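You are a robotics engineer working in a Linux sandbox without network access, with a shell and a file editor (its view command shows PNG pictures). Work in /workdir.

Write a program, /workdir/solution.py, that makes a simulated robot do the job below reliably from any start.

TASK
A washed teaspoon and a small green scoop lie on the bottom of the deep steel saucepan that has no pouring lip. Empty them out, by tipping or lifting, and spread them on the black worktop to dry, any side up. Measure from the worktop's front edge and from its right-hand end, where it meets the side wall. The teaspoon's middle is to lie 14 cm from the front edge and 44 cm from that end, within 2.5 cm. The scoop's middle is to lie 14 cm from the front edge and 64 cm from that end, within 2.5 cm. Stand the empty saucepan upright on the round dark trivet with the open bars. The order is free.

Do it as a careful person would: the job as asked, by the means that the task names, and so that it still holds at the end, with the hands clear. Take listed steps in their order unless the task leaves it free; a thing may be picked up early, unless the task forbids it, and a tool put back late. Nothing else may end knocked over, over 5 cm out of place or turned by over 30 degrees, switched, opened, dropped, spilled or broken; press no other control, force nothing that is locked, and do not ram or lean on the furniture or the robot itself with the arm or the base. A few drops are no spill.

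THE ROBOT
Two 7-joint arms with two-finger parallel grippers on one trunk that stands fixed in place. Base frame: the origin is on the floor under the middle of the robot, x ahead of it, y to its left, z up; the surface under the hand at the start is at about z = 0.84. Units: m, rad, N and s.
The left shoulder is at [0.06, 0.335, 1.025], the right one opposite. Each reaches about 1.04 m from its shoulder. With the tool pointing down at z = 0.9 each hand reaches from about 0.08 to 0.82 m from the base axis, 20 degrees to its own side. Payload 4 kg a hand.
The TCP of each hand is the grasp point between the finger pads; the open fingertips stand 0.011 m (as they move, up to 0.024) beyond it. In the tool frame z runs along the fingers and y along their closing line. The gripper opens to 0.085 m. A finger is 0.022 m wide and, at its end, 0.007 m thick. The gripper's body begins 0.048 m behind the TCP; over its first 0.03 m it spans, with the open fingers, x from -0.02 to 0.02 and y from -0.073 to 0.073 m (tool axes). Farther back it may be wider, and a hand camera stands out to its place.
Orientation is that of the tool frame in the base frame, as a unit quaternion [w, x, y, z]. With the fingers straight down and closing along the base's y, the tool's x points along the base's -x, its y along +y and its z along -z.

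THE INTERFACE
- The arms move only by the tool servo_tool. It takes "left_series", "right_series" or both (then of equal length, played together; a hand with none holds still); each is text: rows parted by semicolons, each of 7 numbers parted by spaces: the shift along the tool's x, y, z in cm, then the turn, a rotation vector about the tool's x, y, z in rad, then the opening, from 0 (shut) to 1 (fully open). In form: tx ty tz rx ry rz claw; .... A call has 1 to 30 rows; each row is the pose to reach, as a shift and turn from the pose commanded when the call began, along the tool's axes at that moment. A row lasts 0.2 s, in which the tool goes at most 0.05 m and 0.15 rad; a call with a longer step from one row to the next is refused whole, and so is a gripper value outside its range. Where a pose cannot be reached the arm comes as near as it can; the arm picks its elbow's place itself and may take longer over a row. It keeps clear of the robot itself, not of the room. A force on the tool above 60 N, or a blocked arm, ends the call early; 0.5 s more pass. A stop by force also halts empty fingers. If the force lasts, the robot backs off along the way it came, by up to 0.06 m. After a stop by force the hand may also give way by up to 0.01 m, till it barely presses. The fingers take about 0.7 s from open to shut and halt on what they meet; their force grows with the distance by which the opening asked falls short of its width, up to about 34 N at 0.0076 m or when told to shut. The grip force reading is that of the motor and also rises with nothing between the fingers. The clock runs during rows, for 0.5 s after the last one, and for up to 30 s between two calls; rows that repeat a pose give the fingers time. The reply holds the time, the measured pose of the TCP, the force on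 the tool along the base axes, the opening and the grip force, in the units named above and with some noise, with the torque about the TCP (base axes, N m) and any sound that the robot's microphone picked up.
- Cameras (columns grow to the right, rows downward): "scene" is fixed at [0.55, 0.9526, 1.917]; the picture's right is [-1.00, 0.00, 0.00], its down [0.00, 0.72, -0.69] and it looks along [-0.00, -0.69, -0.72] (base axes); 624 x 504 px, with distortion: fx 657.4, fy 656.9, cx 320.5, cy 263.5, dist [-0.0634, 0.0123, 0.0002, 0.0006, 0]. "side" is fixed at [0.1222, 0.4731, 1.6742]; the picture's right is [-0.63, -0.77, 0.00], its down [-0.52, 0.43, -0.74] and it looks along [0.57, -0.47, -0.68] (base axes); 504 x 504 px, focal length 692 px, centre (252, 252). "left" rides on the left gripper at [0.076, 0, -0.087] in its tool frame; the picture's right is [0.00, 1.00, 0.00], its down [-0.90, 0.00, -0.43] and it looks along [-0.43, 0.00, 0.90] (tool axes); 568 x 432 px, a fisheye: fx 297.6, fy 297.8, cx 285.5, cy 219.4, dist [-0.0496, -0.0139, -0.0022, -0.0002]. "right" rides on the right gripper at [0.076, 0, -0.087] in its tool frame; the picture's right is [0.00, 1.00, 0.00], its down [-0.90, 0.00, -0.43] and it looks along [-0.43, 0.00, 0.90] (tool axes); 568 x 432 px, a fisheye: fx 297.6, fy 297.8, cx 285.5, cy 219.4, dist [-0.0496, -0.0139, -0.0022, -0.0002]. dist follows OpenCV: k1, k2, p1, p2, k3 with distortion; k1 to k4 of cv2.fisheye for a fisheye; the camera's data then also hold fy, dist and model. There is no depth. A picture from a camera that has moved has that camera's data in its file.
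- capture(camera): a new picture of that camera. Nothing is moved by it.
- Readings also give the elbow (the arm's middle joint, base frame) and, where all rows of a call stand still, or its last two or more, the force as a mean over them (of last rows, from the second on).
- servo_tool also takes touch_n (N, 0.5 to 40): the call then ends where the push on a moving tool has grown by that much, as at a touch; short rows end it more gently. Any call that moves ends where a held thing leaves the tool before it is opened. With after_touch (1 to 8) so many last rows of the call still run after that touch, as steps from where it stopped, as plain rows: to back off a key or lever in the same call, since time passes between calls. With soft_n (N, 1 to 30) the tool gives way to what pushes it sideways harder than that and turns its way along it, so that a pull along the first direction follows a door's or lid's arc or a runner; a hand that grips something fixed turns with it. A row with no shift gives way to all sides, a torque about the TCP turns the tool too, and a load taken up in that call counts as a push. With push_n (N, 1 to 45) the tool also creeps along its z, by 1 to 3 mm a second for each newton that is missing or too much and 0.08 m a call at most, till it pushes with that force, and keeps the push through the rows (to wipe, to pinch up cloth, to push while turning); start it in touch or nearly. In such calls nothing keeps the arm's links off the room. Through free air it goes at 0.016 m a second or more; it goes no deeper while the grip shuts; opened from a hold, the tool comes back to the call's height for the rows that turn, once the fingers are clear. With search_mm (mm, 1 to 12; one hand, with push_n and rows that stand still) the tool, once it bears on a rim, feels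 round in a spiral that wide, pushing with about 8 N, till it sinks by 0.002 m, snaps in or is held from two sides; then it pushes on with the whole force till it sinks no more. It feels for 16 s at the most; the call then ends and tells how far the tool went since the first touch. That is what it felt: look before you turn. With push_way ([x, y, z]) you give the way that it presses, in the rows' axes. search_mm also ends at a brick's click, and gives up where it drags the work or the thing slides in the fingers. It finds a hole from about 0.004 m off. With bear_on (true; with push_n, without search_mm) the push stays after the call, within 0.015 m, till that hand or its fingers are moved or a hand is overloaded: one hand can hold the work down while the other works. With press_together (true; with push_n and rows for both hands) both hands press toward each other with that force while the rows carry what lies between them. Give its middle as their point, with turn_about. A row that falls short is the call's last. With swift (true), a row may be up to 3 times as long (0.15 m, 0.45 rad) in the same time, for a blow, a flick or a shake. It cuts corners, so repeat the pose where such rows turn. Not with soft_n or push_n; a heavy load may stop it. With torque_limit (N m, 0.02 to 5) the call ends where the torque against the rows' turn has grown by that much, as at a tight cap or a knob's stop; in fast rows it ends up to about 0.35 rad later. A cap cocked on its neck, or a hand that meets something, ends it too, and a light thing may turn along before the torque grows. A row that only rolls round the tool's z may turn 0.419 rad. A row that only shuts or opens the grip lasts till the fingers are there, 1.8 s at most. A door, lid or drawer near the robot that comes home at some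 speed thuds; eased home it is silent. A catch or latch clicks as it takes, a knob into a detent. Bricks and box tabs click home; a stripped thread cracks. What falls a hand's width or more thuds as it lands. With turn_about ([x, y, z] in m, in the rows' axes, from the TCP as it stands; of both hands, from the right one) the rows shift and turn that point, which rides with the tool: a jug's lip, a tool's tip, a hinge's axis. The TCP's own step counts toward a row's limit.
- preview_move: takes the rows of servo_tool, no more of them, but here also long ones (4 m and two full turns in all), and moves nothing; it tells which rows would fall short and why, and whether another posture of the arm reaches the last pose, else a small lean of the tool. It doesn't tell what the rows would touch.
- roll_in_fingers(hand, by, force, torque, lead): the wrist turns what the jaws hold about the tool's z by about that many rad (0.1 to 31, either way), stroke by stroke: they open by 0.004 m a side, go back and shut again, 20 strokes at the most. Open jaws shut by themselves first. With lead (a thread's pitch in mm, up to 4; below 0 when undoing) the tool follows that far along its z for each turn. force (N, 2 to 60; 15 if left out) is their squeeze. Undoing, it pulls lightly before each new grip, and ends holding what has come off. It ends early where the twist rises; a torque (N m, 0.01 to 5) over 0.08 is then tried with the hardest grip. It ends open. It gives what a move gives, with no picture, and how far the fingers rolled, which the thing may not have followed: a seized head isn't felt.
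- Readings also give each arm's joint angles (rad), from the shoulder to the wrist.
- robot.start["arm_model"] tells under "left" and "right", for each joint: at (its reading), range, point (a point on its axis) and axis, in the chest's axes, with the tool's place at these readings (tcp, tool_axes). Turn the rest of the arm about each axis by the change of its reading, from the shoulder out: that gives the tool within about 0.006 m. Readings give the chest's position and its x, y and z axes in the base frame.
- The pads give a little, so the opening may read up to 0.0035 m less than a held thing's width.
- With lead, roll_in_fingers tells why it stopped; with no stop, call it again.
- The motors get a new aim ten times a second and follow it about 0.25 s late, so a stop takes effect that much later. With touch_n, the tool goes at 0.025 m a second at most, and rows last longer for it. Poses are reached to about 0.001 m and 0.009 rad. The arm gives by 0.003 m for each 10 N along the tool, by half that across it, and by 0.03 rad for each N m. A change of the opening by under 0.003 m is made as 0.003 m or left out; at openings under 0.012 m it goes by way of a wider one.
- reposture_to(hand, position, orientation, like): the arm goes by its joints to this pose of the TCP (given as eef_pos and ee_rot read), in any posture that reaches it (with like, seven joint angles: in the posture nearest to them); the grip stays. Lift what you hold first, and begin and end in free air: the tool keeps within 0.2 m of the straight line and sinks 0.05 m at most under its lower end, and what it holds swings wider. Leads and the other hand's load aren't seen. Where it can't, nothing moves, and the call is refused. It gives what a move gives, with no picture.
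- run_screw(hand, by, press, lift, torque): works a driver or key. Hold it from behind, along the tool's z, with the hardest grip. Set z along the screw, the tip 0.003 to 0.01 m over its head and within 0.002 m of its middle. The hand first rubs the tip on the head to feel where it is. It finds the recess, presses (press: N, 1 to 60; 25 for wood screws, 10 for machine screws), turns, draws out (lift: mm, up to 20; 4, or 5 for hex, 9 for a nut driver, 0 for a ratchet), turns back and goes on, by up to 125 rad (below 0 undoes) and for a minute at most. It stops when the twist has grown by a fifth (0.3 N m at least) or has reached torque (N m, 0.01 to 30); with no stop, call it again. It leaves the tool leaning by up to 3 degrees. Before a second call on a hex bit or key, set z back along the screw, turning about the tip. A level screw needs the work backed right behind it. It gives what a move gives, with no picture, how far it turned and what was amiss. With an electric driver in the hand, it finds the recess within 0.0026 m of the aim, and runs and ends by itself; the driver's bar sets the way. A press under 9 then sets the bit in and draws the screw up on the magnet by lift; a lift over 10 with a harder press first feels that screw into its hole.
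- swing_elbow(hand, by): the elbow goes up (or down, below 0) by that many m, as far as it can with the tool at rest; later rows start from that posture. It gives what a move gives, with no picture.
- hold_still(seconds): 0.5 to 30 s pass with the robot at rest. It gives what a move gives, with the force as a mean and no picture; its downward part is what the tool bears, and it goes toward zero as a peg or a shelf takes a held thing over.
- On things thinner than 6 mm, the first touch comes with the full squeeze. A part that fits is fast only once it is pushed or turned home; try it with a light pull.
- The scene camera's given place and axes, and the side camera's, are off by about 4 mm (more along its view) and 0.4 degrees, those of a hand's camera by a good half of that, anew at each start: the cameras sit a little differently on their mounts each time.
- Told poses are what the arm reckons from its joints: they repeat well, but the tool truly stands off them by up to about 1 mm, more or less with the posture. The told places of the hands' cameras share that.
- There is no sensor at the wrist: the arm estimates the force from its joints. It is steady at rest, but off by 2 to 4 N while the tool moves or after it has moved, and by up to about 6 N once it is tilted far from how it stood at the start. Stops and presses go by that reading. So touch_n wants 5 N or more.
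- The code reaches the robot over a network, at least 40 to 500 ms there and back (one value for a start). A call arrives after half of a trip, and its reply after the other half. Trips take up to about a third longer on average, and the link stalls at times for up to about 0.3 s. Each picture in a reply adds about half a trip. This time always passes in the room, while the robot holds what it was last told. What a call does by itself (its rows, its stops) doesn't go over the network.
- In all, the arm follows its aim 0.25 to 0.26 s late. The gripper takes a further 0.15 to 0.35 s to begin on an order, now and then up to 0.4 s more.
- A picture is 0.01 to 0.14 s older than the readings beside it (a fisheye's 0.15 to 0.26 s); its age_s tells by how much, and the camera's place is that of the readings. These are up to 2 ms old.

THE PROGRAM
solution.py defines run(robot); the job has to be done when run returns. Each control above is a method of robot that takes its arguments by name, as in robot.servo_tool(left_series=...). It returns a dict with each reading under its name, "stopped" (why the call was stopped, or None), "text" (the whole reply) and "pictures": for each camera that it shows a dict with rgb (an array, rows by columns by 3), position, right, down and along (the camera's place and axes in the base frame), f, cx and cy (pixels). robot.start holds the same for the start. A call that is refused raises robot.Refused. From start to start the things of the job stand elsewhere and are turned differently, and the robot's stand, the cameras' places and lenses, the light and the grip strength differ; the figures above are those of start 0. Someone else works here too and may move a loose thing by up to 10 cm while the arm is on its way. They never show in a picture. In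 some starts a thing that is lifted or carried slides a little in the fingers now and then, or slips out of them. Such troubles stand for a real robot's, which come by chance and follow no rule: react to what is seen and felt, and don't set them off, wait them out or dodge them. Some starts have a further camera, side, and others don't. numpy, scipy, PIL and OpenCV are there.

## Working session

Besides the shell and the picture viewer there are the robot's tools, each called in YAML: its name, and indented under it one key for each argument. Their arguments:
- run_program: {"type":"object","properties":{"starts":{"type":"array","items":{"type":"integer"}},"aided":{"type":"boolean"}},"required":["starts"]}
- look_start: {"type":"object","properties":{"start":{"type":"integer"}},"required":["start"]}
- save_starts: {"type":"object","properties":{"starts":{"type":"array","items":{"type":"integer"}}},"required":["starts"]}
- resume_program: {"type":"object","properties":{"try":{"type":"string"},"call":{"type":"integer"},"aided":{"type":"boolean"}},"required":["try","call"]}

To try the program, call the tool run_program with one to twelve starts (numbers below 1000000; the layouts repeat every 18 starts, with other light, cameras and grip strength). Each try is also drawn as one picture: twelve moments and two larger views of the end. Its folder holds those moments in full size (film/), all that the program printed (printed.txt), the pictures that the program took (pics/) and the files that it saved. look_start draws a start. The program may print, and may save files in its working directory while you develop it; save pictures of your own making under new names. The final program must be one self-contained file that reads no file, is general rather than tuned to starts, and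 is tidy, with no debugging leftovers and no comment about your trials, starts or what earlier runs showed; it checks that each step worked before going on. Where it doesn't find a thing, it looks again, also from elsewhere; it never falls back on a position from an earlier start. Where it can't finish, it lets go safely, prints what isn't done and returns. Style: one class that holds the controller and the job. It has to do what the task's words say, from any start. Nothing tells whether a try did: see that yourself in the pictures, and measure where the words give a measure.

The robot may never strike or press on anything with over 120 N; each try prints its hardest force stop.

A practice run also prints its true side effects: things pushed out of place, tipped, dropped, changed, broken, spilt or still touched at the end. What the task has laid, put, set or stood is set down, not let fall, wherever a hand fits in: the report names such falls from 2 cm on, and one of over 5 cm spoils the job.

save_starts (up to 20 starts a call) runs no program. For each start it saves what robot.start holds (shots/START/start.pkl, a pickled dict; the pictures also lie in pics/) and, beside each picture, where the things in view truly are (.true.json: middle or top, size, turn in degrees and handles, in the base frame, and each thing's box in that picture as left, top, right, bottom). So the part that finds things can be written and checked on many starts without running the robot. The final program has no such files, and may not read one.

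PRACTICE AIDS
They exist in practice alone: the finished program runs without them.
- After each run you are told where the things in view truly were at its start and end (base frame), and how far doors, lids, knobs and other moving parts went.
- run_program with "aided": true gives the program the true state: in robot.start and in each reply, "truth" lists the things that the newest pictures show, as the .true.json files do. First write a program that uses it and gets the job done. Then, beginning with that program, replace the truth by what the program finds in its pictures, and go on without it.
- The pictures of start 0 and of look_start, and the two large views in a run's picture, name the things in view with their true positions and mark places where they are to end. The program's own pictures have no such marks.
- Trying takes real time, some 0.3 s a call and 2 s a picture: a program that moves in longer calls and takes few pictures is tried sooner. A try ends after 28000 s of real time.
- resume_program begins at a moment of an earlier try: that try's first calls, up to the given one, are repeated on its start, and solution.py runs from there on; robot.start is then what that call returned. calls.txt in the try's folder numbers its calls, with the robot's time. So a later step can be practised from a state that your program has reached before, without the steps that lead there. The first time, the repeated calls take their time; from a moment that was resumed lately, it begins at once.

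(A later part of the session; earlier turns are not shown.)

```bash
cd /workdir && ls && ls dev && cat build.sh && wc -l src/*.py && cat src/a_head.py
```

```text
__pycache__
build.sh
dev
pics
runs
shots
solution.py
src
start0
tr.py
dt.pkl
dt.py
dt2.py
dt3.py
dt4.pkl
dt4.py
e1.py
e10.py
e11.py
e12.py
e13.py
e14.py
e15.py
e2.py
e3.py
e4.py
e5.py
e6.py
e7.py
e8.py
e9.py
ed.py
ev.sh
exp_head.py
fake.py
fh.py
fh2.out
fh2.pkl
fh2.py
fh3.py
fh4.pkl
fh4.py
fh5.py
fh6.py
fh7.py
fh8.py
fh9.py
final_v1.py
fuzz.py
griptest.py
gt.sh
harness.py
lg.py
lib.py
mont.py
o.png
probe.py
rs.sh
sab.py
src_v1
tail.py
#!/bin/bash
# build.sh final | dev | truth
cd /workdir; cat src/[a-y]_*.py > solution.py
[ "$1" = dev ] && sed 's/__USE_TRUTH__/False/' dev/tail.py >> solution.py
[ "$1" = truth ] && sed 's/__USE_TRUTH__/True/' dev/tail.py >> solution.py
python3 -m py_compile solution.py && wc -l solution.py
if [ "$1" = sab ]; then sed 's/__USE_TRUTH__/False/' dev/tail.py >> solution.py; sed "s/__MODE__/$2/" dev/sab.py >> solution.py; python3 -m py_compile solution.py; fi
  422 src/a_head.py
  241 src/b_see.py
  780 src/c_job.py
 1443 total
"""Lifts a teaspoon and a scoop out of a saucepan, lays them out, and stands the pan on a trivet.

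Poses are 4 x 4 matrices in the robot's base frame, and most helpers take whole arrays of them.
The worktop's frame has its origin in the front right corner, x pointing to the back wall and y
along the front edge. The pan's frame has its origin under its middle and x along the handle.
A utensil's frame has its origin under its middle and x pointing from the bowl to the handle.
A hold is the tool's pose in the frame of the thing that it holds.
"""
from itertools import product

import cv2
import numpy as np
from scipy.ndimage import distance_transform_edt, maximum_filter1d
from scipy.spatial.transform import Rotation

# The job: the utensils' places in the worktop's frame, what counts as done, and when to give up.
GOALS = {"teaspoon": (0.14, 0.44), "scoop": (0.14, 0.64)}
LAID_WITHIN, STOOD_WITHIN = 0.012, 0.02
MOST_STEPS, MOST_MISHAPS = 40, 20

# The robot.
HANDS = ("left", "right")
OTHER = {"left": "right", "right": "left"}
FULL_OPENING, HANDLE_OPENING, RIM_OPENING = 0.085, 0.065, 0.036
CAMERA_PLACE, CAMERA_PITCH = (0.076, 0.0, -0.087), 0.443
WRIST_TO_TCP, WRIST_REACH = 0.31, (0.27, 0.728)
LINK_RADIUS, ARMS_APART = 0.055, 0.17
# The masses borne at the elbow, the wrist, the TCP and the pan, and the kg m that a shoulder holds.
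MASSES, SHOULDER_LIMIT = (1.99, 1.97, 1.07, 0.65), 3.45

# The kitchen, in the worktop's frame but for the height of its top.
TOP, DEPTH, WALL_JOINT = 0.84, 0.70, 0.003
CUPBOARD_FRONT, CUPBOARD_BOTTOM = 0.35, 0.55
WALL_FITTINGS, CLUTTER_HEIGHT = 0.045, 0.13
# The map of clutter: its cell, and how far it reaches beyond the front edge.
CELL, OVERREACH = 0.01, 0.3
# The places over which a hand looks to measure the worktop's edges, and to search the whole of it.
MEASURING_SPOTS = ((0.15, 0.3), (0.15, 0.55), (0.25, 0.2), (0.12, 0.4), (0.3, 0.3))
SEARCH_SPOTS = ((0.3, 0.65), (0.45, 0.35), (0.15, 0.35), (0.5, 0.7), (0.15, 0.7), (0.3, 0.95),
                (0.3, 0.15))

# The pan and the trivet.
PAN_RADIUS, PAN_INSIDE, PAN_FLOOR_RADIUS = 0.090, 0.083, 0.078
RIM_RADIUS, PAN_HEIGHT, PAN_FLOOR = 0.0878, 0.096, 0.005
HANDLE_END, PAN_WEIGHT = 0.256, 5.5
TRIVET_RADIUS, TRIVET_HEIGHT = 0.090, 0.018
BAR_PITCH, BAR_WIDTH = 0.0205, 0.008
SIDE_BY_SIDE = PAN_RADIUS + TRIVET_RADIUS + 0.01
# The freedom of a fit to the pan, in three shifts and three turns.
AT_REST = (0.004, 0.004, 0.002, 0, 0, 0.02)
UPRIGHT = (0.004, 0.004, 0.005, 0, 0, 0.03)
ASLANT = (0.004, 0.004, 0.004, 0.1, 0.1, 0.03)

# The utensils.
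LENGTHS = {"teaspoon": 0.14, "scoop": 0.08}
UTENSIL_HEIGHT = 0.012
# The scoop's bowl: the place of its middle, its radius, and how far off the handle ends.
SCOOP_BOWL, SCOOP_RADIUS, SCOOP_TAIL = -0.026, 0.015, 0.067
# Where a utensil can be taken: the place along it, its width there, the greatest height of the
# fingertips, the greatest skew of the jaws, and a cost.
GRIPS = {
    "teaspoon": [(0.01, 0.007, 0.008, 0.15, 0.0), (-0.01, 0.005, 0.008, 0.15, 0.3),
                 (0.03, 0.008, 0.008, 0.15, 0.5)],
    "scoop": [(SCOOP_BOWL, 0.028, 0.012, 0.6, 0.0), (0.003, 0.012, 0.012, 0.15, 0.5)],
}
# How the jaws can stand round it: their offset to one side, the mean room on a side, and a cost.
JAW_SETTINGS = ((0.0, 0.009, 0.0), (-0.006, 0.015, 0.15), (0.006, 0.015, 0.15),
                (-0.012, 0.021, 0.3), (0.012, 0.021, 0.3), (0.0, 0.005, 0.6))


def vec(x, y, z):
    return np.stack(np.broadcast_arrays(x, y, z), -1).astype(float)


def pose(position=(0, 0, 0), turn=(0, 0, 0)):
    """Poses from positions and rotation vectors."""
    position, turn = np.broadcast_arrays(np.asarray(position, float), np.asarray(turn, float))
    result = np.zeros(position.shape[:-1] + (4, 4))
    matrices = Rotation.from_rotvec(turn.reshape(-1, 3).copy()).as_matrix()
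    result[..., :3, :3] = matrices.reshape(position.shape + (3,))
    result[..., :3, 3] = position
    result[..., 3, 3] = 1
    return result


def shift(x=0, y=0, z=0):
    return pose(vec(x, y, z))


def flat(x, y, z, heading=0):
    return pose(vec(x, y, z), vec(0, 0, heading))


def aim(heading, tilt=0, lean=0):
    """The tool pointing down, its camera toward the heading, tilted that way and leant aside."""
    down = flat(0, 0, 0, heading) @ pose(turn=(np.pi, 0, 0))
    return down @ pose(turn=vec(0, tilt, 0)) @ pose(turn=vec(lean, 0, 0))


# The tool in the pan's frame. Taken like this, the handle's end bears against the hand's body.
HANDLE_HOLD = shift(0.135, 0, 0.076) @ aim(np.pi, np.radians(45))
HANDLE_BEARING = np.array([0.235, 0.0, 0.095])
RIM_HOLD = (0.0845, 0.0, 0.065)


def sagging(angle):
    """How a pan turns, in its own frame, when its handle slides down between the fingers."""
    return pose(HANDLE_BEARING, vec(0, -angle, 0)) @ pose(-HANDLE_BEARING)


def turn_of(poses):
    """The rotation vectors of poses."""
    vectors = Rotation.from_matrix(poses[..., :3, :3].reshape(-1, 3, 3)).as_rotvec()
    return vectors.reshape(poses.shape[:-2] + (3,))


def heading_of(poses):
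    return np.arctan2(poses[..., 1, 0], poses[..., 0, 0])


def tilt_of(poses):
    return np.arcsin(np.linalg.norm(poses[..., :2, 2], axis=-1).clip(0, 1))


def wrist_of(tools):
    return tools[..., :3, 3] - WRIST_TO_TCP * tools[..., :3, 2]


def wrap(angle):
    return (angle + np.pi) % (2 * np.pi) - np.pi


def apart(first, second):
    """The level distance between poses."""
    return np.linalg.norm(first[..., :2, 3] - second[..., :2, 3], axis=-1)


def carry(poses, points):
    """Points given in the frames of poses, in the base frame."""
    return points @ np.swapaxes(poses[..., :3, :3], -1, -2) + poses[..., None, :3, 3]


def inside(frame, points):
    """Points of the base frame, in another frame."""
    return (points - frame[:3, 3]) @ frame[:3, :3]


def between(first, second, shares):
    """Poses on the straight way from one pose to another, along a new axis."""
    first, second = np.broadcast_arrays(first, second)
    step = np.linalg.inv(first) @ second
    shares = np.asarray(shares)[:, None]
    steps = pose(step[..., None, :3, 3] * shares, turn_of(step)[..., None, :] * shares)
    return first[..., None, :, :] @ steps


def combinations(*choices):
    """Every combination of some choices, as one flat array for each of them."""
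    return [axis.ravel() for axis in np.meshgrid(*choices, indexing="ij")]


def degrees(first, last, step):
    """Evenly spaced angles, given in degrees, in radians."""
    return np.radians(np.arange(first, last + step / 2, step))


def circle(radius, height, count=48):
    angles = np.arange(count) * 2 * np.pi / count
    return vec(radius * np.cos(angles), radius * np.sin(angles), height)


def block_gap(*excesses):
    """The signed distance from a block, given how far a point lies beyond each of its faces."""
    excesses = np.stack(np.broadcast_arrays(*excesses))
    return np.linalg.norm(np.maximum(excesses, 0), axis=0) + np.minimum(excesses.max(0), 0)


def hand_blocks(opening):
    """The gripper with its camera as convex blocks, each given by the corners of two end faces."""
    half = opening / 2
    link = np.arcsin((half - 0.0057) / 0.0575)
    crank = 0.699 - link
    tip = 0.0575 * np.cos(link) - 0.033
    knuckle_y = 0.0366 + 0.0315 * np.cos(crank) + 0.0041 * np.sin(crank)
    knuckle_z = -0.0835 + 0.0315 * np.sin(crank) - 0.0041 * np.cos(crank)
    finger = np.array([
        (tip, -0.011, 0.011, half, half + 0.0075),
        (tip - 0.025, -0.011, 0.011, half, half + 0.009),
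        (tip - 0.037, -0.0135, 0.0135, half, half + 0.018),
        (tip - 0.048, -0.0135, 0.0135, half, half + 0.0315),
        (min(knuckle_z, tip - 0.06), -0.0135, 0.0135, 0.0, knuckle_y),
        (knuckle_z - 0.01, -0.0135, 0.0135, 0.0, knuckle_y - 0.003),
    ])
    body = [(-0.048, -0.02, 0.02, -0.03, 0.03), (-0.085, -0.03, 0.03, -0.04, 0.04),
            (-0.1, -0.04, 0.04, -0.04, 0.04), (-0.2, -0.045, 0.045, -0.045, 0.045)]
    camera = [(-0.08, 0.062, 0.092, -0.022, 0.022), (-0.115, 0.03, 0.1, -0.022, 0.022),
              (-0.14, 0.0, 0.085, -0.045, 0.045), (-0.17, 0.0, 0.085, -0.045, 0.045)]
    plug = [(-0.085, -0.055, 0.0, -0.02, 0.02), (-0.12, -0.055, 0.0, -0.02, 0.02)]
    blocks = []
    for part in (finger, finger * (1, 1, 1, -1, -1), body, camera, plug):
        faces = [[(x0, y0, z), (x1, y0, z), (x1, y1, z), (x0, y1, z)] for z, x0, x1, y0, y1 in part]
        blocks += zip(faces, faces[1:])
    return np.array(blocks)


def hand_points(opening):
    """Points along the edges of the hand's blocks."""
    blocks = hand_blocks(opening)
    faces = np.concatenate([blocks, (blocks + np.roll(blocks, 1, axis=2)) / 2], axis=2)
    points = np.concatenate([faces, faces.mean(1, keepdims=True)], axis=1).reshape(-1, 3)
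    return np.unique(points.round(4), axis=0)


def handle_top(radius):
    return 0.077 + 0.18 * (radius - 0.135)


def handle_edge(side):
    radius = np.linspace(0.105, HANDLE_END - 0.012, 16)
    return vec(radius, side * (0.010 + 0.025 * (radius - 0.135)), handle_top(radius))


def pan_blocks():
    """Points that span the pan's body, and points that span its handle."""
    body = np.vstack([circle(PAN_RADIUS, PAN_HEIGHT), circle(PAN_INSIDE, 0.0)])
    ends = [(radius, side, handle_top(radius) - drop) for radius in (PAN_INSIDE, HANDLE_END)
            for side in (-0.013, 0.013) for drop in (0.0, 0.008)]
    return body, np.vstack([handle_edge(-1), handle_edge(1), ends])


def stances(pan, trivet):
    """The ways a pan with its rim at a given place can rest: by the trivet, on it or aslant."""
    rim = pan @ shift(z=PAN_HEIGHT)
    distance = apart(rim, trivet)
    axis = np.cross((0, 0, 1), rim[:3, 3] - trivet[:3, 3]) / max(distance, 1e-6)
    slope = np.arcsin(TRIVET_HEIGHT / np.clip(distance - 0.027, 0.06, 0.16))
    options = [(0.16, np.inf, 0.0, 0.0), (0.0, 0.115, TRIVET_HEIGHT, 0.0),
               (0.075, SIDE_BY_SIDE, PAN_FLOOR_RADIUS * np.sin(slope), slope)]
    return [pose(vec(*rim[:2, 3], TOP + rise + PAN_HEIGHT * np.cos(tilt)), tilt * axis)
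            @ flat(0, 0, -PAN_HEIGHT, heading_of(pan))
            for nearest, farthest, rise, tilt in options if nearest <= distance < farthest]


def pan_gap(pan, points, within=False):
    """How far points are from the pan and the room under it, or from its wall if within it."""
    x, y, z = np.moveaxis(inside(pan, points), -1, 0)
    radius = np.hypot(x, y)
    inner = np.minimum(PAN_FLOOR_RADIUS + 0.15 * z, PAN_INSIDE)
    body = block_gap(inner - radius if within else radius - PAN_RADIUS, z - PAN_HEIGHT)
    handle = block_gap(np.maximum(PAN_RADIUS - x, x - HANDLE_END), np.abs(y) - 0.013,
                       z - handle_top(x))
    return np.minimum(body, handle)


def utensil_points(name):
    """Points round a utensil's underside."""
    along, across = combinations(np.linspace(-0.5, 0.5, 15) * LENGTHS[name], (-1, 0, 1))
    return vec(along, across * np.where(along < -0.15 * LENGTHS[name], 0.013, 0.005), 0.0)


def outline(*strokes):
    """Points and outward normals along strokes that run anticlockwise round a shape."""
    points = np.vstack(strokes)
    tangents = np.vstack([np.gradient(stroke, axis=0) for stroke in strokes])
    normals = vec(tangents[:, 1], -tangents[:, 0], 0.0)
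    return points, normals / np.linalg.norm(normals, axis=1, keepdims=True)


def rim_outline():
    return outline(circle(RIM_RADIUS, PAN_HEIGHT, 96))


def handle_outline():
    return outline(handle_edge(-1), handle_edge(1)[::-1])


def trivet_outline():
    ring = TRIVET_RADIUS - BAR_WIDTH
    strokes = [circle(TRIVET_RADIUS, 0.0, 96), circle(ring, 0.0, 48)[::-1]]
    for middle in np.arange(-3, 4) * BAR_PITCH:
        reach = np.sqrt(ring ** 2 - middle ** 2) - BAR_WIDTH
        along = np.linspace(-reach, reach, 12)
        strokes += [vec(-side * along, middle + side * BAR_WIDTH / 2, 0.0) for side in (-1, 1)]
    return outline(*strokes)


def spoon_outlines():
    """The outline of the teaspoon's bowl, and that of its handle."""
    bowl = circle(1.0, 0.0, 36)[2:-1] * (0.0225, 0.014, 0.0) + (-0.0475, 0.0, UTENSIL_HEIGHT)
    along = np.linspace(-0.02, 0.066, 30)
    edge = vec(along, 0.0026 + 0.024 * along.clip(0), 0.008)
    return outline(bowl), outline(edge * (1, -1, 1), edge[::-1])


def make_view(picture):
    """A picture as colour, log brightness, greenness and a mask, with its camera's model."""
    u, _, vt = np.linalg.svd([picture["right"], picture["down"], picture["along"]])
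    rgb = cv2.GaussianBlur(np.asarray(picture["rgb"], np.float32), (0, 0), 0.7)
    bright = rgb[rgb.mean(2) >= np.percentile(rgb.mean(2), 70)] + 1
    red, green, blue = np.moveaxis(rgb / np.median(bright / bright[:, 1:2], axis=0), -1, 0)
    greenness = np.minimum(green - red, 1.6 * green - 0.8 * (red + blue)) / np.sqrt(green + 20)
    return {
        "place": np.asarray(picture["position"], float),
        "axes": u @ vt,
        "focal": np.array([picture["f"], picture.get("fy", picture["f"])]),
        "centre": np.array([picture["cx"], picture["cy"]]),
        "lens": np.asarray(picture.get("dist", np.zeros(5)), float),
        "fisheye": picture.get("model") == "fisheye",
        "colour": rgb + 10,
        "grey": np.log(rgb.mean(2) + 10),
        "green": greenness.astype(np.float32),
        "clear": np.ones(rgb.shape[:2], np.uint8),
    }


def project(view, points):
    """The pixels of points, and whether these lie within the lens's field."""
    x, y, z = np.moveaxis((points - view["place"]) @ view["axes"].T, -1, 0)
    lens, radius = view["lens"], np.hypot(x, y) + 1e-9
    angle = np.arctan2(radius, z)
    if view["fisheye"]:
        bent = np.minimum(angle, 1.3)
        bent = bent * np.polyval([*lens[3::-1], 1], bent ** 2)
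    else:
        bent = np.tan(np.minimum(angle, 0.9))
        bent = bent * np.polyval([lens[4], lens[1], lens[0], 1], bent ** 2)
    pixels = np.stack([x, y], -1) * (bent / radius)[..., None] * view["focal"] + view["centre"]
    return pixels, angle < 0.95


def sample(view, channel, points):
    """A channel's values at a 2-d array of points, and which of these show in the picture."""
    pixels, in_field = project(view, points)
    pixels = pixels.astype(np.float32)
    values = cv2.remap(view[channel], pixels, None, cv2.INTER_LINEAR, None, cv2.BORDER_REPLICATE)
    return values, in_field & (cv2.remap(view["clear"], pixels, None, cv2.INTER_NEAREST) > 0)


def square(size):
    return np.ones((size, size), np.uint8)


def silhouette(view, blocks, margin=0):
    """The pixels that convex blocks cover, widened by a margin in pixels."""
    covered = np.zeros_like(view["clear"])
    for block in blocks:
        points = block.reshape(-1, 3)
        points = points[(points - view["place"]) @ view["axes"][2] > 0.01]
        if len(points) > 2:
            corners = project(view, points)[0].round().astype(np.int32)
            cv2.fillConvexPoly(covered, cv2.convexHull(corners), 1)
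    return cv2.dilate(covered, square(2 * margin + 1))


def without(view, frame, blocks, margin):
    """The view without what some blocks, given in a frame, hide of it."""
    hidden = silhouette(view, [carry(frame, block) for block in blocks], margin)
    return {**view, "clear": view["clear"] & (1 - hidden)}


def level_grid(frame, reach_x, reach_y, cell):
    """A 2-d array of points in a frame's level plane."""
    x, y = np.meshgrid(np.arange(*reach_x, cell), np.arange(*reach_y, cell), indexing="ij")
    return carry(frame, vec(x, y, 0.0))


def edges(view, grid):
    """The slope of brightness over a grid, as complex numbers up to size 1, and where it shows."""
    grey, seen = sample(view, "grey", grid)
    grey = cv2.GaussianBlur(grey, (0, 0), 0.8)
    seen = cv2.erode(seen.astype(np.uint8), square(5)).astype(np.float32)
    slope = np.gradient(grey, axis=0) + 1j * np.gradient(grey, axis=1)
    return seen * slope / np.hypot(np.abs(slope), 0.12), seen


def fine_lines(view, grid):
    """Like edges, but for sharp detail of either contrast: the slope's angle is doubled."""
    grey, seen = sample(view, "grey", grid)
    detail = cv2.GaussianBlur(grey, (0, 0), 0.5) - cv2.GaussianBlur(grey, (0, 0), 2.0)
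    seen = cv2.erode(seen.astype(np.uint8), square(3)).astype(np.float32)
    doubled = (np.gradient(detail, axis=0) + 1j * np.gradient(detail, axis=1)) ** 2
    real, imag, size = (cv2.GaussianBlur(part, (0, 0), 0.8)
                        for part in (doubled.real, doubled.imag, np.abs(doubled)))
    return seen * (real + 1j * imag) / (size + 0.025 ** 2), seen


def match_map(field, seen, shape, heading, cell, order):
    """For each grid cell, how well an outline put there follows a field's slopes, from -1 to 1."""
    turn = np.exp(1j * heading)
    places = shape[0] @ (1, 1j, 0) * turn / cell
    slopes = (shape[1] @ (-1, -1j, 0) * turn) ** order
    reach = int(np.abs(places).max()) + 2
    cells = tuple(np.round([places.real, places.imag]).astype(int) + reach)

    def gather(image, weights):
        kernel = np.zeros((2 * reach + 1,) * 2, np.float32)
        np.add.at(kernel, cells, weights)
        return cv2.filter2D(image.astype(np.float32), -1, kernel, borderType=cv2.BORDER_CONSTANT)

    total = gather(field.real, slopes.real) + gather(field.imag, slopes.imag)
    return total / np.maximum(gather(seen, 1.0), 0.6 * len(places))


def outline_fit(view, shape, poses, width, least=0.4):
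    """How well an outline at each of some poses parts a bright inside from a dark outside."""
    points, normals = shape
    inner, inner_seen = sample(view, "grey", carry(poses, points - width * normals))
    outer, outer_seen = sample(view, "grey", carry(poses, points + width * normals))
    seen = inner_seen & outer_seen
    steps = np.tanh((inner - outer) / 0.4) * seen
    return steps.sum(-1) / np.maximum(seen.sum(-1), least * len(points))


def polish(score, start, spread, rounds=10):
    """The pose near a start that scores best; spread gives the freedom in 3 shifts and 3 turns."""
    random = np.random.default_rng(0)
    middle, spread = np.zeros(6), np.asarray(spread, float)
    for _ in range(rounds):
        steps = middle + spread * random.standard_normal((300, 6))
        best = steps[np.argsort(-score(start @ pose(steps[:, :3], steps[:, 3:])))[:25]]
        middle, spread = best.mean(0), 0.3 * spread + 0.7 * best.std(0)
    return start @ pose(middle[:3], middle[3:])
```

```bash
cd /workdir && cat src/b_see.py
```

```text
def search_worktop(views):
    """The worktop's frame, roughly, from the lines where its dark top ends; None if unclear."""
    cell = 0.006
    grid = level_grid(flat(0, 0, TOP), (-0.6, 1.5), (-1.5, 1.5), cell)
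    spots, slopes = [], []
    for view in views:
        field, _ = edges(view, grid)
        grey, seen = sample(view, "grey", grid)
        darkest = cv2.erode(cv2.blur(grey, (3, 3)), square(5))
        if seen.any():
            keep = (np.abs(field) > 0.3) & (darkest < np.percentile(grey[seen], 25) + 0.4)
            spots += list(grid[keep] @ (1, 1j, 0))
            slopes += list(field[keep])
    spots, slopes = np.array(spots), np.array(slopes)

    def lengths(outward, offsets):
        """How much edge, dark side inward, lies on each of some parallel lines."""
        slope = slopes / outward
        keep = slope.real > 3 * np.abs(slope.imag)
        bins = np.append(offsets, offsets[-1] + cell) - cell / 2
        votes = np.histogram((spots[keep] / outward).real, bins, weights=slope.real[keep])[0]
        return cell * np.convolve(votes, (0.25, 0.5, 0.25), "same")

    fronts, ends = np.arange(0.12, 0.7, cell), np.arange(0.15, 1.3, cell)
    fits = []
    for heading in degrees(-80, 80, 1):
        inward = np.exp(1j * heading)
        front, end = lengths(-inward, -fronts[::-1])[::-1], lengths(-1j * inward, ends)
        both = front + lengths(inward, fronts + DEPTH)
        fits.append((both.max() + end.max(), min(front[both.argmax()], end.max()),
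                     heading, fronts[both.argmax()], ends[end.argmax()]))
    _, shortest, heading, front, end = max(fits)
    return flat(0, 0, TOP, heading) @ shift(front, -end) if shortest > 0.3 else None


def edge_offsets(view, frame, line, outward):
    """The points of a line at which the worktop's colour is seen to end, and how far out."""
    across = np.arange(-0.03, 0.03, 0.001)
    colour, seen = sample(view, "colour", carry(frame, line[:, None] + across[:, None] * outward))
    shown = seen.all(1) & (np.linalg.norm(carry(frame, line) - view["place"], axis=1) < 0.6)
    # From outside, the slab's face shows, and its lower edge is not the one to measure from.
    if not shown.any() or inside(frame, view["place"]) @ outward > -0.02:
        return line[:0], across[:0]
    top, top_seen = sample(view, "colour", level_grid(frame, (0, 0.45), (0, 1.0), 0.01))
    colour = cv2.blur(colour, (1, 11))
    inner, steps = colour[:, :-7], np.linalg.norm(colour[:, 7:] - colour[:, 3:-4], axis=-1)
    shade = np.log(inner / np.median(top[top_seen], axis=0))
    stone = (np.abs(shade.mean(-1)) < 0.8) & (shade.std(-1) < 0.07)
    steps *= stone & (steps > 0.2 * inner.mean(-1)) & (steps == maximum_filter1d(steps, 7, axis=1))
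    shown &= steps.any(1)
    return line[shown], across[5 + steps[shown].argmax(1)]


def refine_worktop(views, frame):
    """The worktop's frame fitted to its edges in close views; None if these don't show enough."""
    sides = [(vec(0, np.arange(0.05, 1.0, 0.002), 0), vec(-1, 0, 0)),
             (vec(np.arange(0.04, DEPTH - 0.04, 0.002), WALL_JOINT, 0), vec(0, -1, 0))]
    rows = [(*outward[:2], np.cross(point, outward)[2], offset) for line, outward in sides
            for view in views for point, offset in zip(*edge_offsets(view, frame, line, outward))]
    terms, offsets = np.split(np.reshape(rows, (-1, 4)), [3], axis=1)
    fit = np.zeros((3, 1))
    for scale in (0.02, 0.01, 0.007, 0.005, 0.005, 0.005):
        weights = 1 / (1 + ((terms @ fit - offsets) / scale) ** 2)
        fit = np.linalg.lstsq(terms * weights, offsets * weights, rcond=None)[0]
    front, end, lever = terms[np.abs(terms @ fit - offsets)[:, 0] < 0.005].T
    by_goals = np.abs(lever - np.mean([y for _, y in GOALS.values()])) < 0.2
    if min(np.count_nonzero(front[by_goals]), np.count_nonzero(end)) < 50:
        return None
    return frame @ flat(fit[0, 0], fit[1, 0], 0, fit[2, 0])


def best_match(view, frame, shapes, headings, cell, reach=((0, DEPTH), (0, 1.3)), order=1):
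    """The best pose in a level plane for a shape of one or more outlines, and its score."""
    grid = level_grid(frame, *reach, cell)
    field, seen = (edges if order == 1 else fine_lines)(view, grid)
    best, best_score = frame, -1.0
    for heading in headings:
        maps = [match_map(field, seen, shape, heading, cell, order) for shape in shapes]
        scores = np.min(maps, axis=0)
        spot = np.unravel_index(scores.argmax(), scores.shape)
        if scores[spot] > best_score:
            best, best_score = flat(*grid[spot], heading_of(frame) + heading), scores[spot]
    return best, best_score


def without_walls(view, worktop):
    """The view without the bright walls, against which steel doesn't stand out."""
    ground = level_grid(worktop, (-0.5, DEPTH), (0.0, 1.8), 0.0399)
    return {**view, "clear": view["clear"] & silhouette(view, [ground])}


def fit_pan(view, worktop, start, spread):
    """The pan's pose near a start, fitted to its rim and handle, and how well each of them fits."""
    view, rim, handle = without_walls(view, worktop), rim_outline(), handle_outline()
    to_foot = shift(z=-PAN_HEIGHT)
    found = start @ shift(z=PAN_HEIGHT)
    for width, share in ((0.004, 1.0), (0.0015, 0.3)):
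        def score(rims):
            return (outline_fit(view, rim, rims @ to_foot, width)
                    + 0.3 * outline_fit(view, handle, rims @ to_foot, 2 * width))
        found = polish(score, found, share * np.array(spread))
    found = found @ to_foot
    return (found, outline_fit(view, rim, found[None], 0.002)[0],
            outline_fit(view, handle, found[None], 0.004)[0])


def detect_pan(view, worktop):
    """The pose of the pan anywhere in a view, and how well its rim and its handle fit."""
    view = without_walls(view, worktop)
    fits = []
    for height in (PAN_HEIGHT, PAN_HEIGHT + TRIVET_HEIGHT):
        rim, _ = best_match(view, worktop @ shift(z=height), [rim_outline()], [0.0], 0.004)
        poses = rim @ flat(0, 0, -PAN_HEIGHT, degrees(0, 358.5, 1.5))
        start = poses[outline_fit(view, handle_outline(), poses, 0.005).argmax()]
        fits.append(fit_pan(view, worktop, start, UPRIGHT))
    level = max(fits, key=lambda fit: fit[1])
    tilted = fit_pan(view, worktop, level[0], ASLANT)
    return tilted if sum(tilted[1:]) > sum(level[1:]) + 0.1 else level


def measure_sag(view, worktop, pan):
    """The angle by which a pan that is held by its handle hangs below a given pose."""
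    angles = degrees(-3, 18, 0.25)
    scores = outline_fit(without_walls(view, worktop), rim_outline(), pan @ sagging(angles), 0.003)
    return angles[scores.argmax()]


def detect_trivet(view, worktop):
    """The pose of the trivet's top anywhere in a view, and how well its ring and bars fit."""
    shape = trivet_outline()
    top = worktop @ shift(z=TRIVET_HEIGHT)
    found, _ = best_match(view, top, [shape], degrees(0, 175, 5), 0.003)
    found = polish(lambda poses: outline_fit(view, shape, poses, 0.003), found,
                   (0.002, 0.002, 0, 0, 0, 0.04), 6)
    return found, outline_fit(view, shape, found[None], 0.003)[0]


def detect_ring(view, worktop, pan):
    """The pose of the trivet's top if its ring shows from under the pan, and how well it fits."""
    pan = fit_pan(view, worktop, pan, ASLANT)[0]
    body = np.vstack([circle(PAN_RADIUS + 0.005, PAN_HEIGHT), circle(PAN_FLOOR_RADIUS - 0.004, 0)])
    view = without(without_walls(view, worktop), pan, [body, pan_blocks()[1]], 1)
    offsets = np.arange(-SIDE_BY_SIDE, SIDE_BY_SIDE, 0.003)
    poses = flat(*combinations(pan[0, 3] + offsets, pan[1, 3] + offsets), TOP + TRIVET_HEIGHT)
    scores = outline_fit(view, outline(circle(TRIVET_RADIUS, -0.003, 72)), poses, 0.0035)
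    return poses[scores.argmax()], scores.max()


def pan_floor(view, pan):
    """The view with nothing but the pan's floor."""
    floor = circle(PAN_FLOOR_RADIUS + 0.001, PAN_FLOOR + UTENSIL_HEIGHT)
    within = view["clear"].copy()
    for ring in (floor, circle(PAN_INSIDE, PAN_HEIGHT)):
        within &= silhouette(view, [carry(pan, ring)])
    return {**view, "clear": within}


def floor_and_worktop(view, pan):
    """The view without the pan's wall and handle."""
    around = without(view, pan, pan_blocks(), 5)
    return {**view, "clear": around["clear"] | pan_floor(view, pan)["clear"]}


def without_scoop(view):
    green = cv2.dilate((cv2.blur(view["green"], (5, 5)) > 1.0).astype(np.uint8), square(9))
    return {**view, "clear": view["clear"] & (1 - green)}


def teaspoon_in_pan(view, pan):
    """The teaspoon's pose in the pan, where it shows by its fine lines, and how well these fit."""
    level = flat(*pan[:2, 3], pan[2, 3] + PAN_FLOOR + UTENSIL_HEIGHT)
    return best_match(without_scoop(pan_floor(view, pan)), level, spoon_outlines(),
                      degrees(0, 357, 3), 0.0015, ((-0.12, 0.12),) * 2, order=2)


def teaspoon_outside(view, worktop, pan, near, reach):
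    """The teaspoon's pose near a place, where it shows bright on dark, and how well it fits."""
    view = without_scoop(without(view, pan, pan_blocks(), 5))
    x, y, z = inside(worktop, near[:3, 3])
    level = worktop @ shift(z=z + UTENSIL_HEIGHT)
    spans = np.add.outer((np.clip(x, 0, DEPTH), max(y, 0)), (-reach - 0.07, reach + 0.07))
    window = spans.clip([[0.005], [0.02]], [[DEPTH - 0.02], [np.inf]])
    grey, seen = sample(view, "grey", level_grid(level, *window, 0.01))
    if not seen.any():
        return near, 0.0
    # Dark things, such as the trivet's bars, are made as even as the worktop.
    view = {**view, "grey": np.maximum(view["grey"], np.median(grey[seen]) + 0.3)}
    return best_match(view, level, spoon_outlines(), degrees(0, 357, 3), 0.002, window)


def detect_scoop(view, near, reach):
    """The scoop's pose within reach of a place, and how like it the greenest patch there is."""
    cell, window = 0.001, (-reach - 0.04, reach + 0.04)
    grid = level_grid(near @ shift(z=UTENSIL_HEIGHT), window, window, cell)
    green, seen = sample(view, "green", grid)
    green = cv2.GaussianBlur(green * seen, (0, 0), 1.0)
    peak = cv2.blur(green, (9, 9)).max()
    found, score, least_misfit = near, 0.0, 1.0
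    # A bowl in shadow, or a handle seen edge on, is less green than the rest.
    for share in (0.4, 0.3, 0.22, 0.15):
        mask = cv2.morphologyEx((green > share * peak).astype(np.uint8), cv2.MORPH_CLOSE, square(7))
        count, labels = cv2.connectedComponents(mask)
        if count < 2:
            break
        patch = labels == 1 + np.bincount(labels.ravel(), green.ravel())[1:].argmax()
        depth = distance_transform_edt(patch) * cell
        bowl = grid[depth > 0.8 * depth.max()].mean(0)
        handle = grid[patch] - bowl
        length = np.linalg.norm(handle, axis=1)
        misfit = np.hypot((depth.max() - SCOOP_RADIUS) / 0.006, (length.max() - SCOOP_TAIL) / 0.028)
        if misfit < least_misfit:
            heading = np.arctan2(*handle[length > 0.022].mean(0)[1::-1])
            found = flat(*bowl[:2], near[2, 3], heading) @ shift(-SCOOP_BOWL)
            score, least_misfit = min(peak / 2, 1.0), misfit
    return found, score


def rated(sighting, likely, sure):
    """A pose with its score rescaled: the thing may be there above 0, and is there above 1."""
    found, score = sighting
    return found, (score - likely) / (sure - likely)


def clutter_gaps(views, worktop, pan):
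    """For a grid over the worktop, the distance to the nearest thing that isn't part of the job."""
    grid = level_grid(worktop, (-OVERREACH, DEPTH), (0, 1.4), CELL)
    bare, covered = np.zeros((2, *grid.shape[:2]), bool)
    x, y, _ = np.moveaxis(inside(worktop, grid), -1, 0)
    for view in views:
        grey, seen = sample(without(view, pan, pan_blocks(), 8), "grey", grid)
        seen &= (x > 0.01) & (x < DEPTH - 0.03) & (y > 0.03)
        if seen.any():
            dark = grey < np.median(grey[seen]) + 0.7
            bare |= seen & dark
            covered |= seen & ~dark
    taken = cv2.morphologyEx((covered & ~bare).astype(np.uint8), cv2.MORPH_OPEN, square(3))
    # A far corner counts as taken, so that a bare worktop has distances too.
    taken[-1, -1] = 1
    return (distance_transform_edt(1 - taken) - 1) * CELL
```

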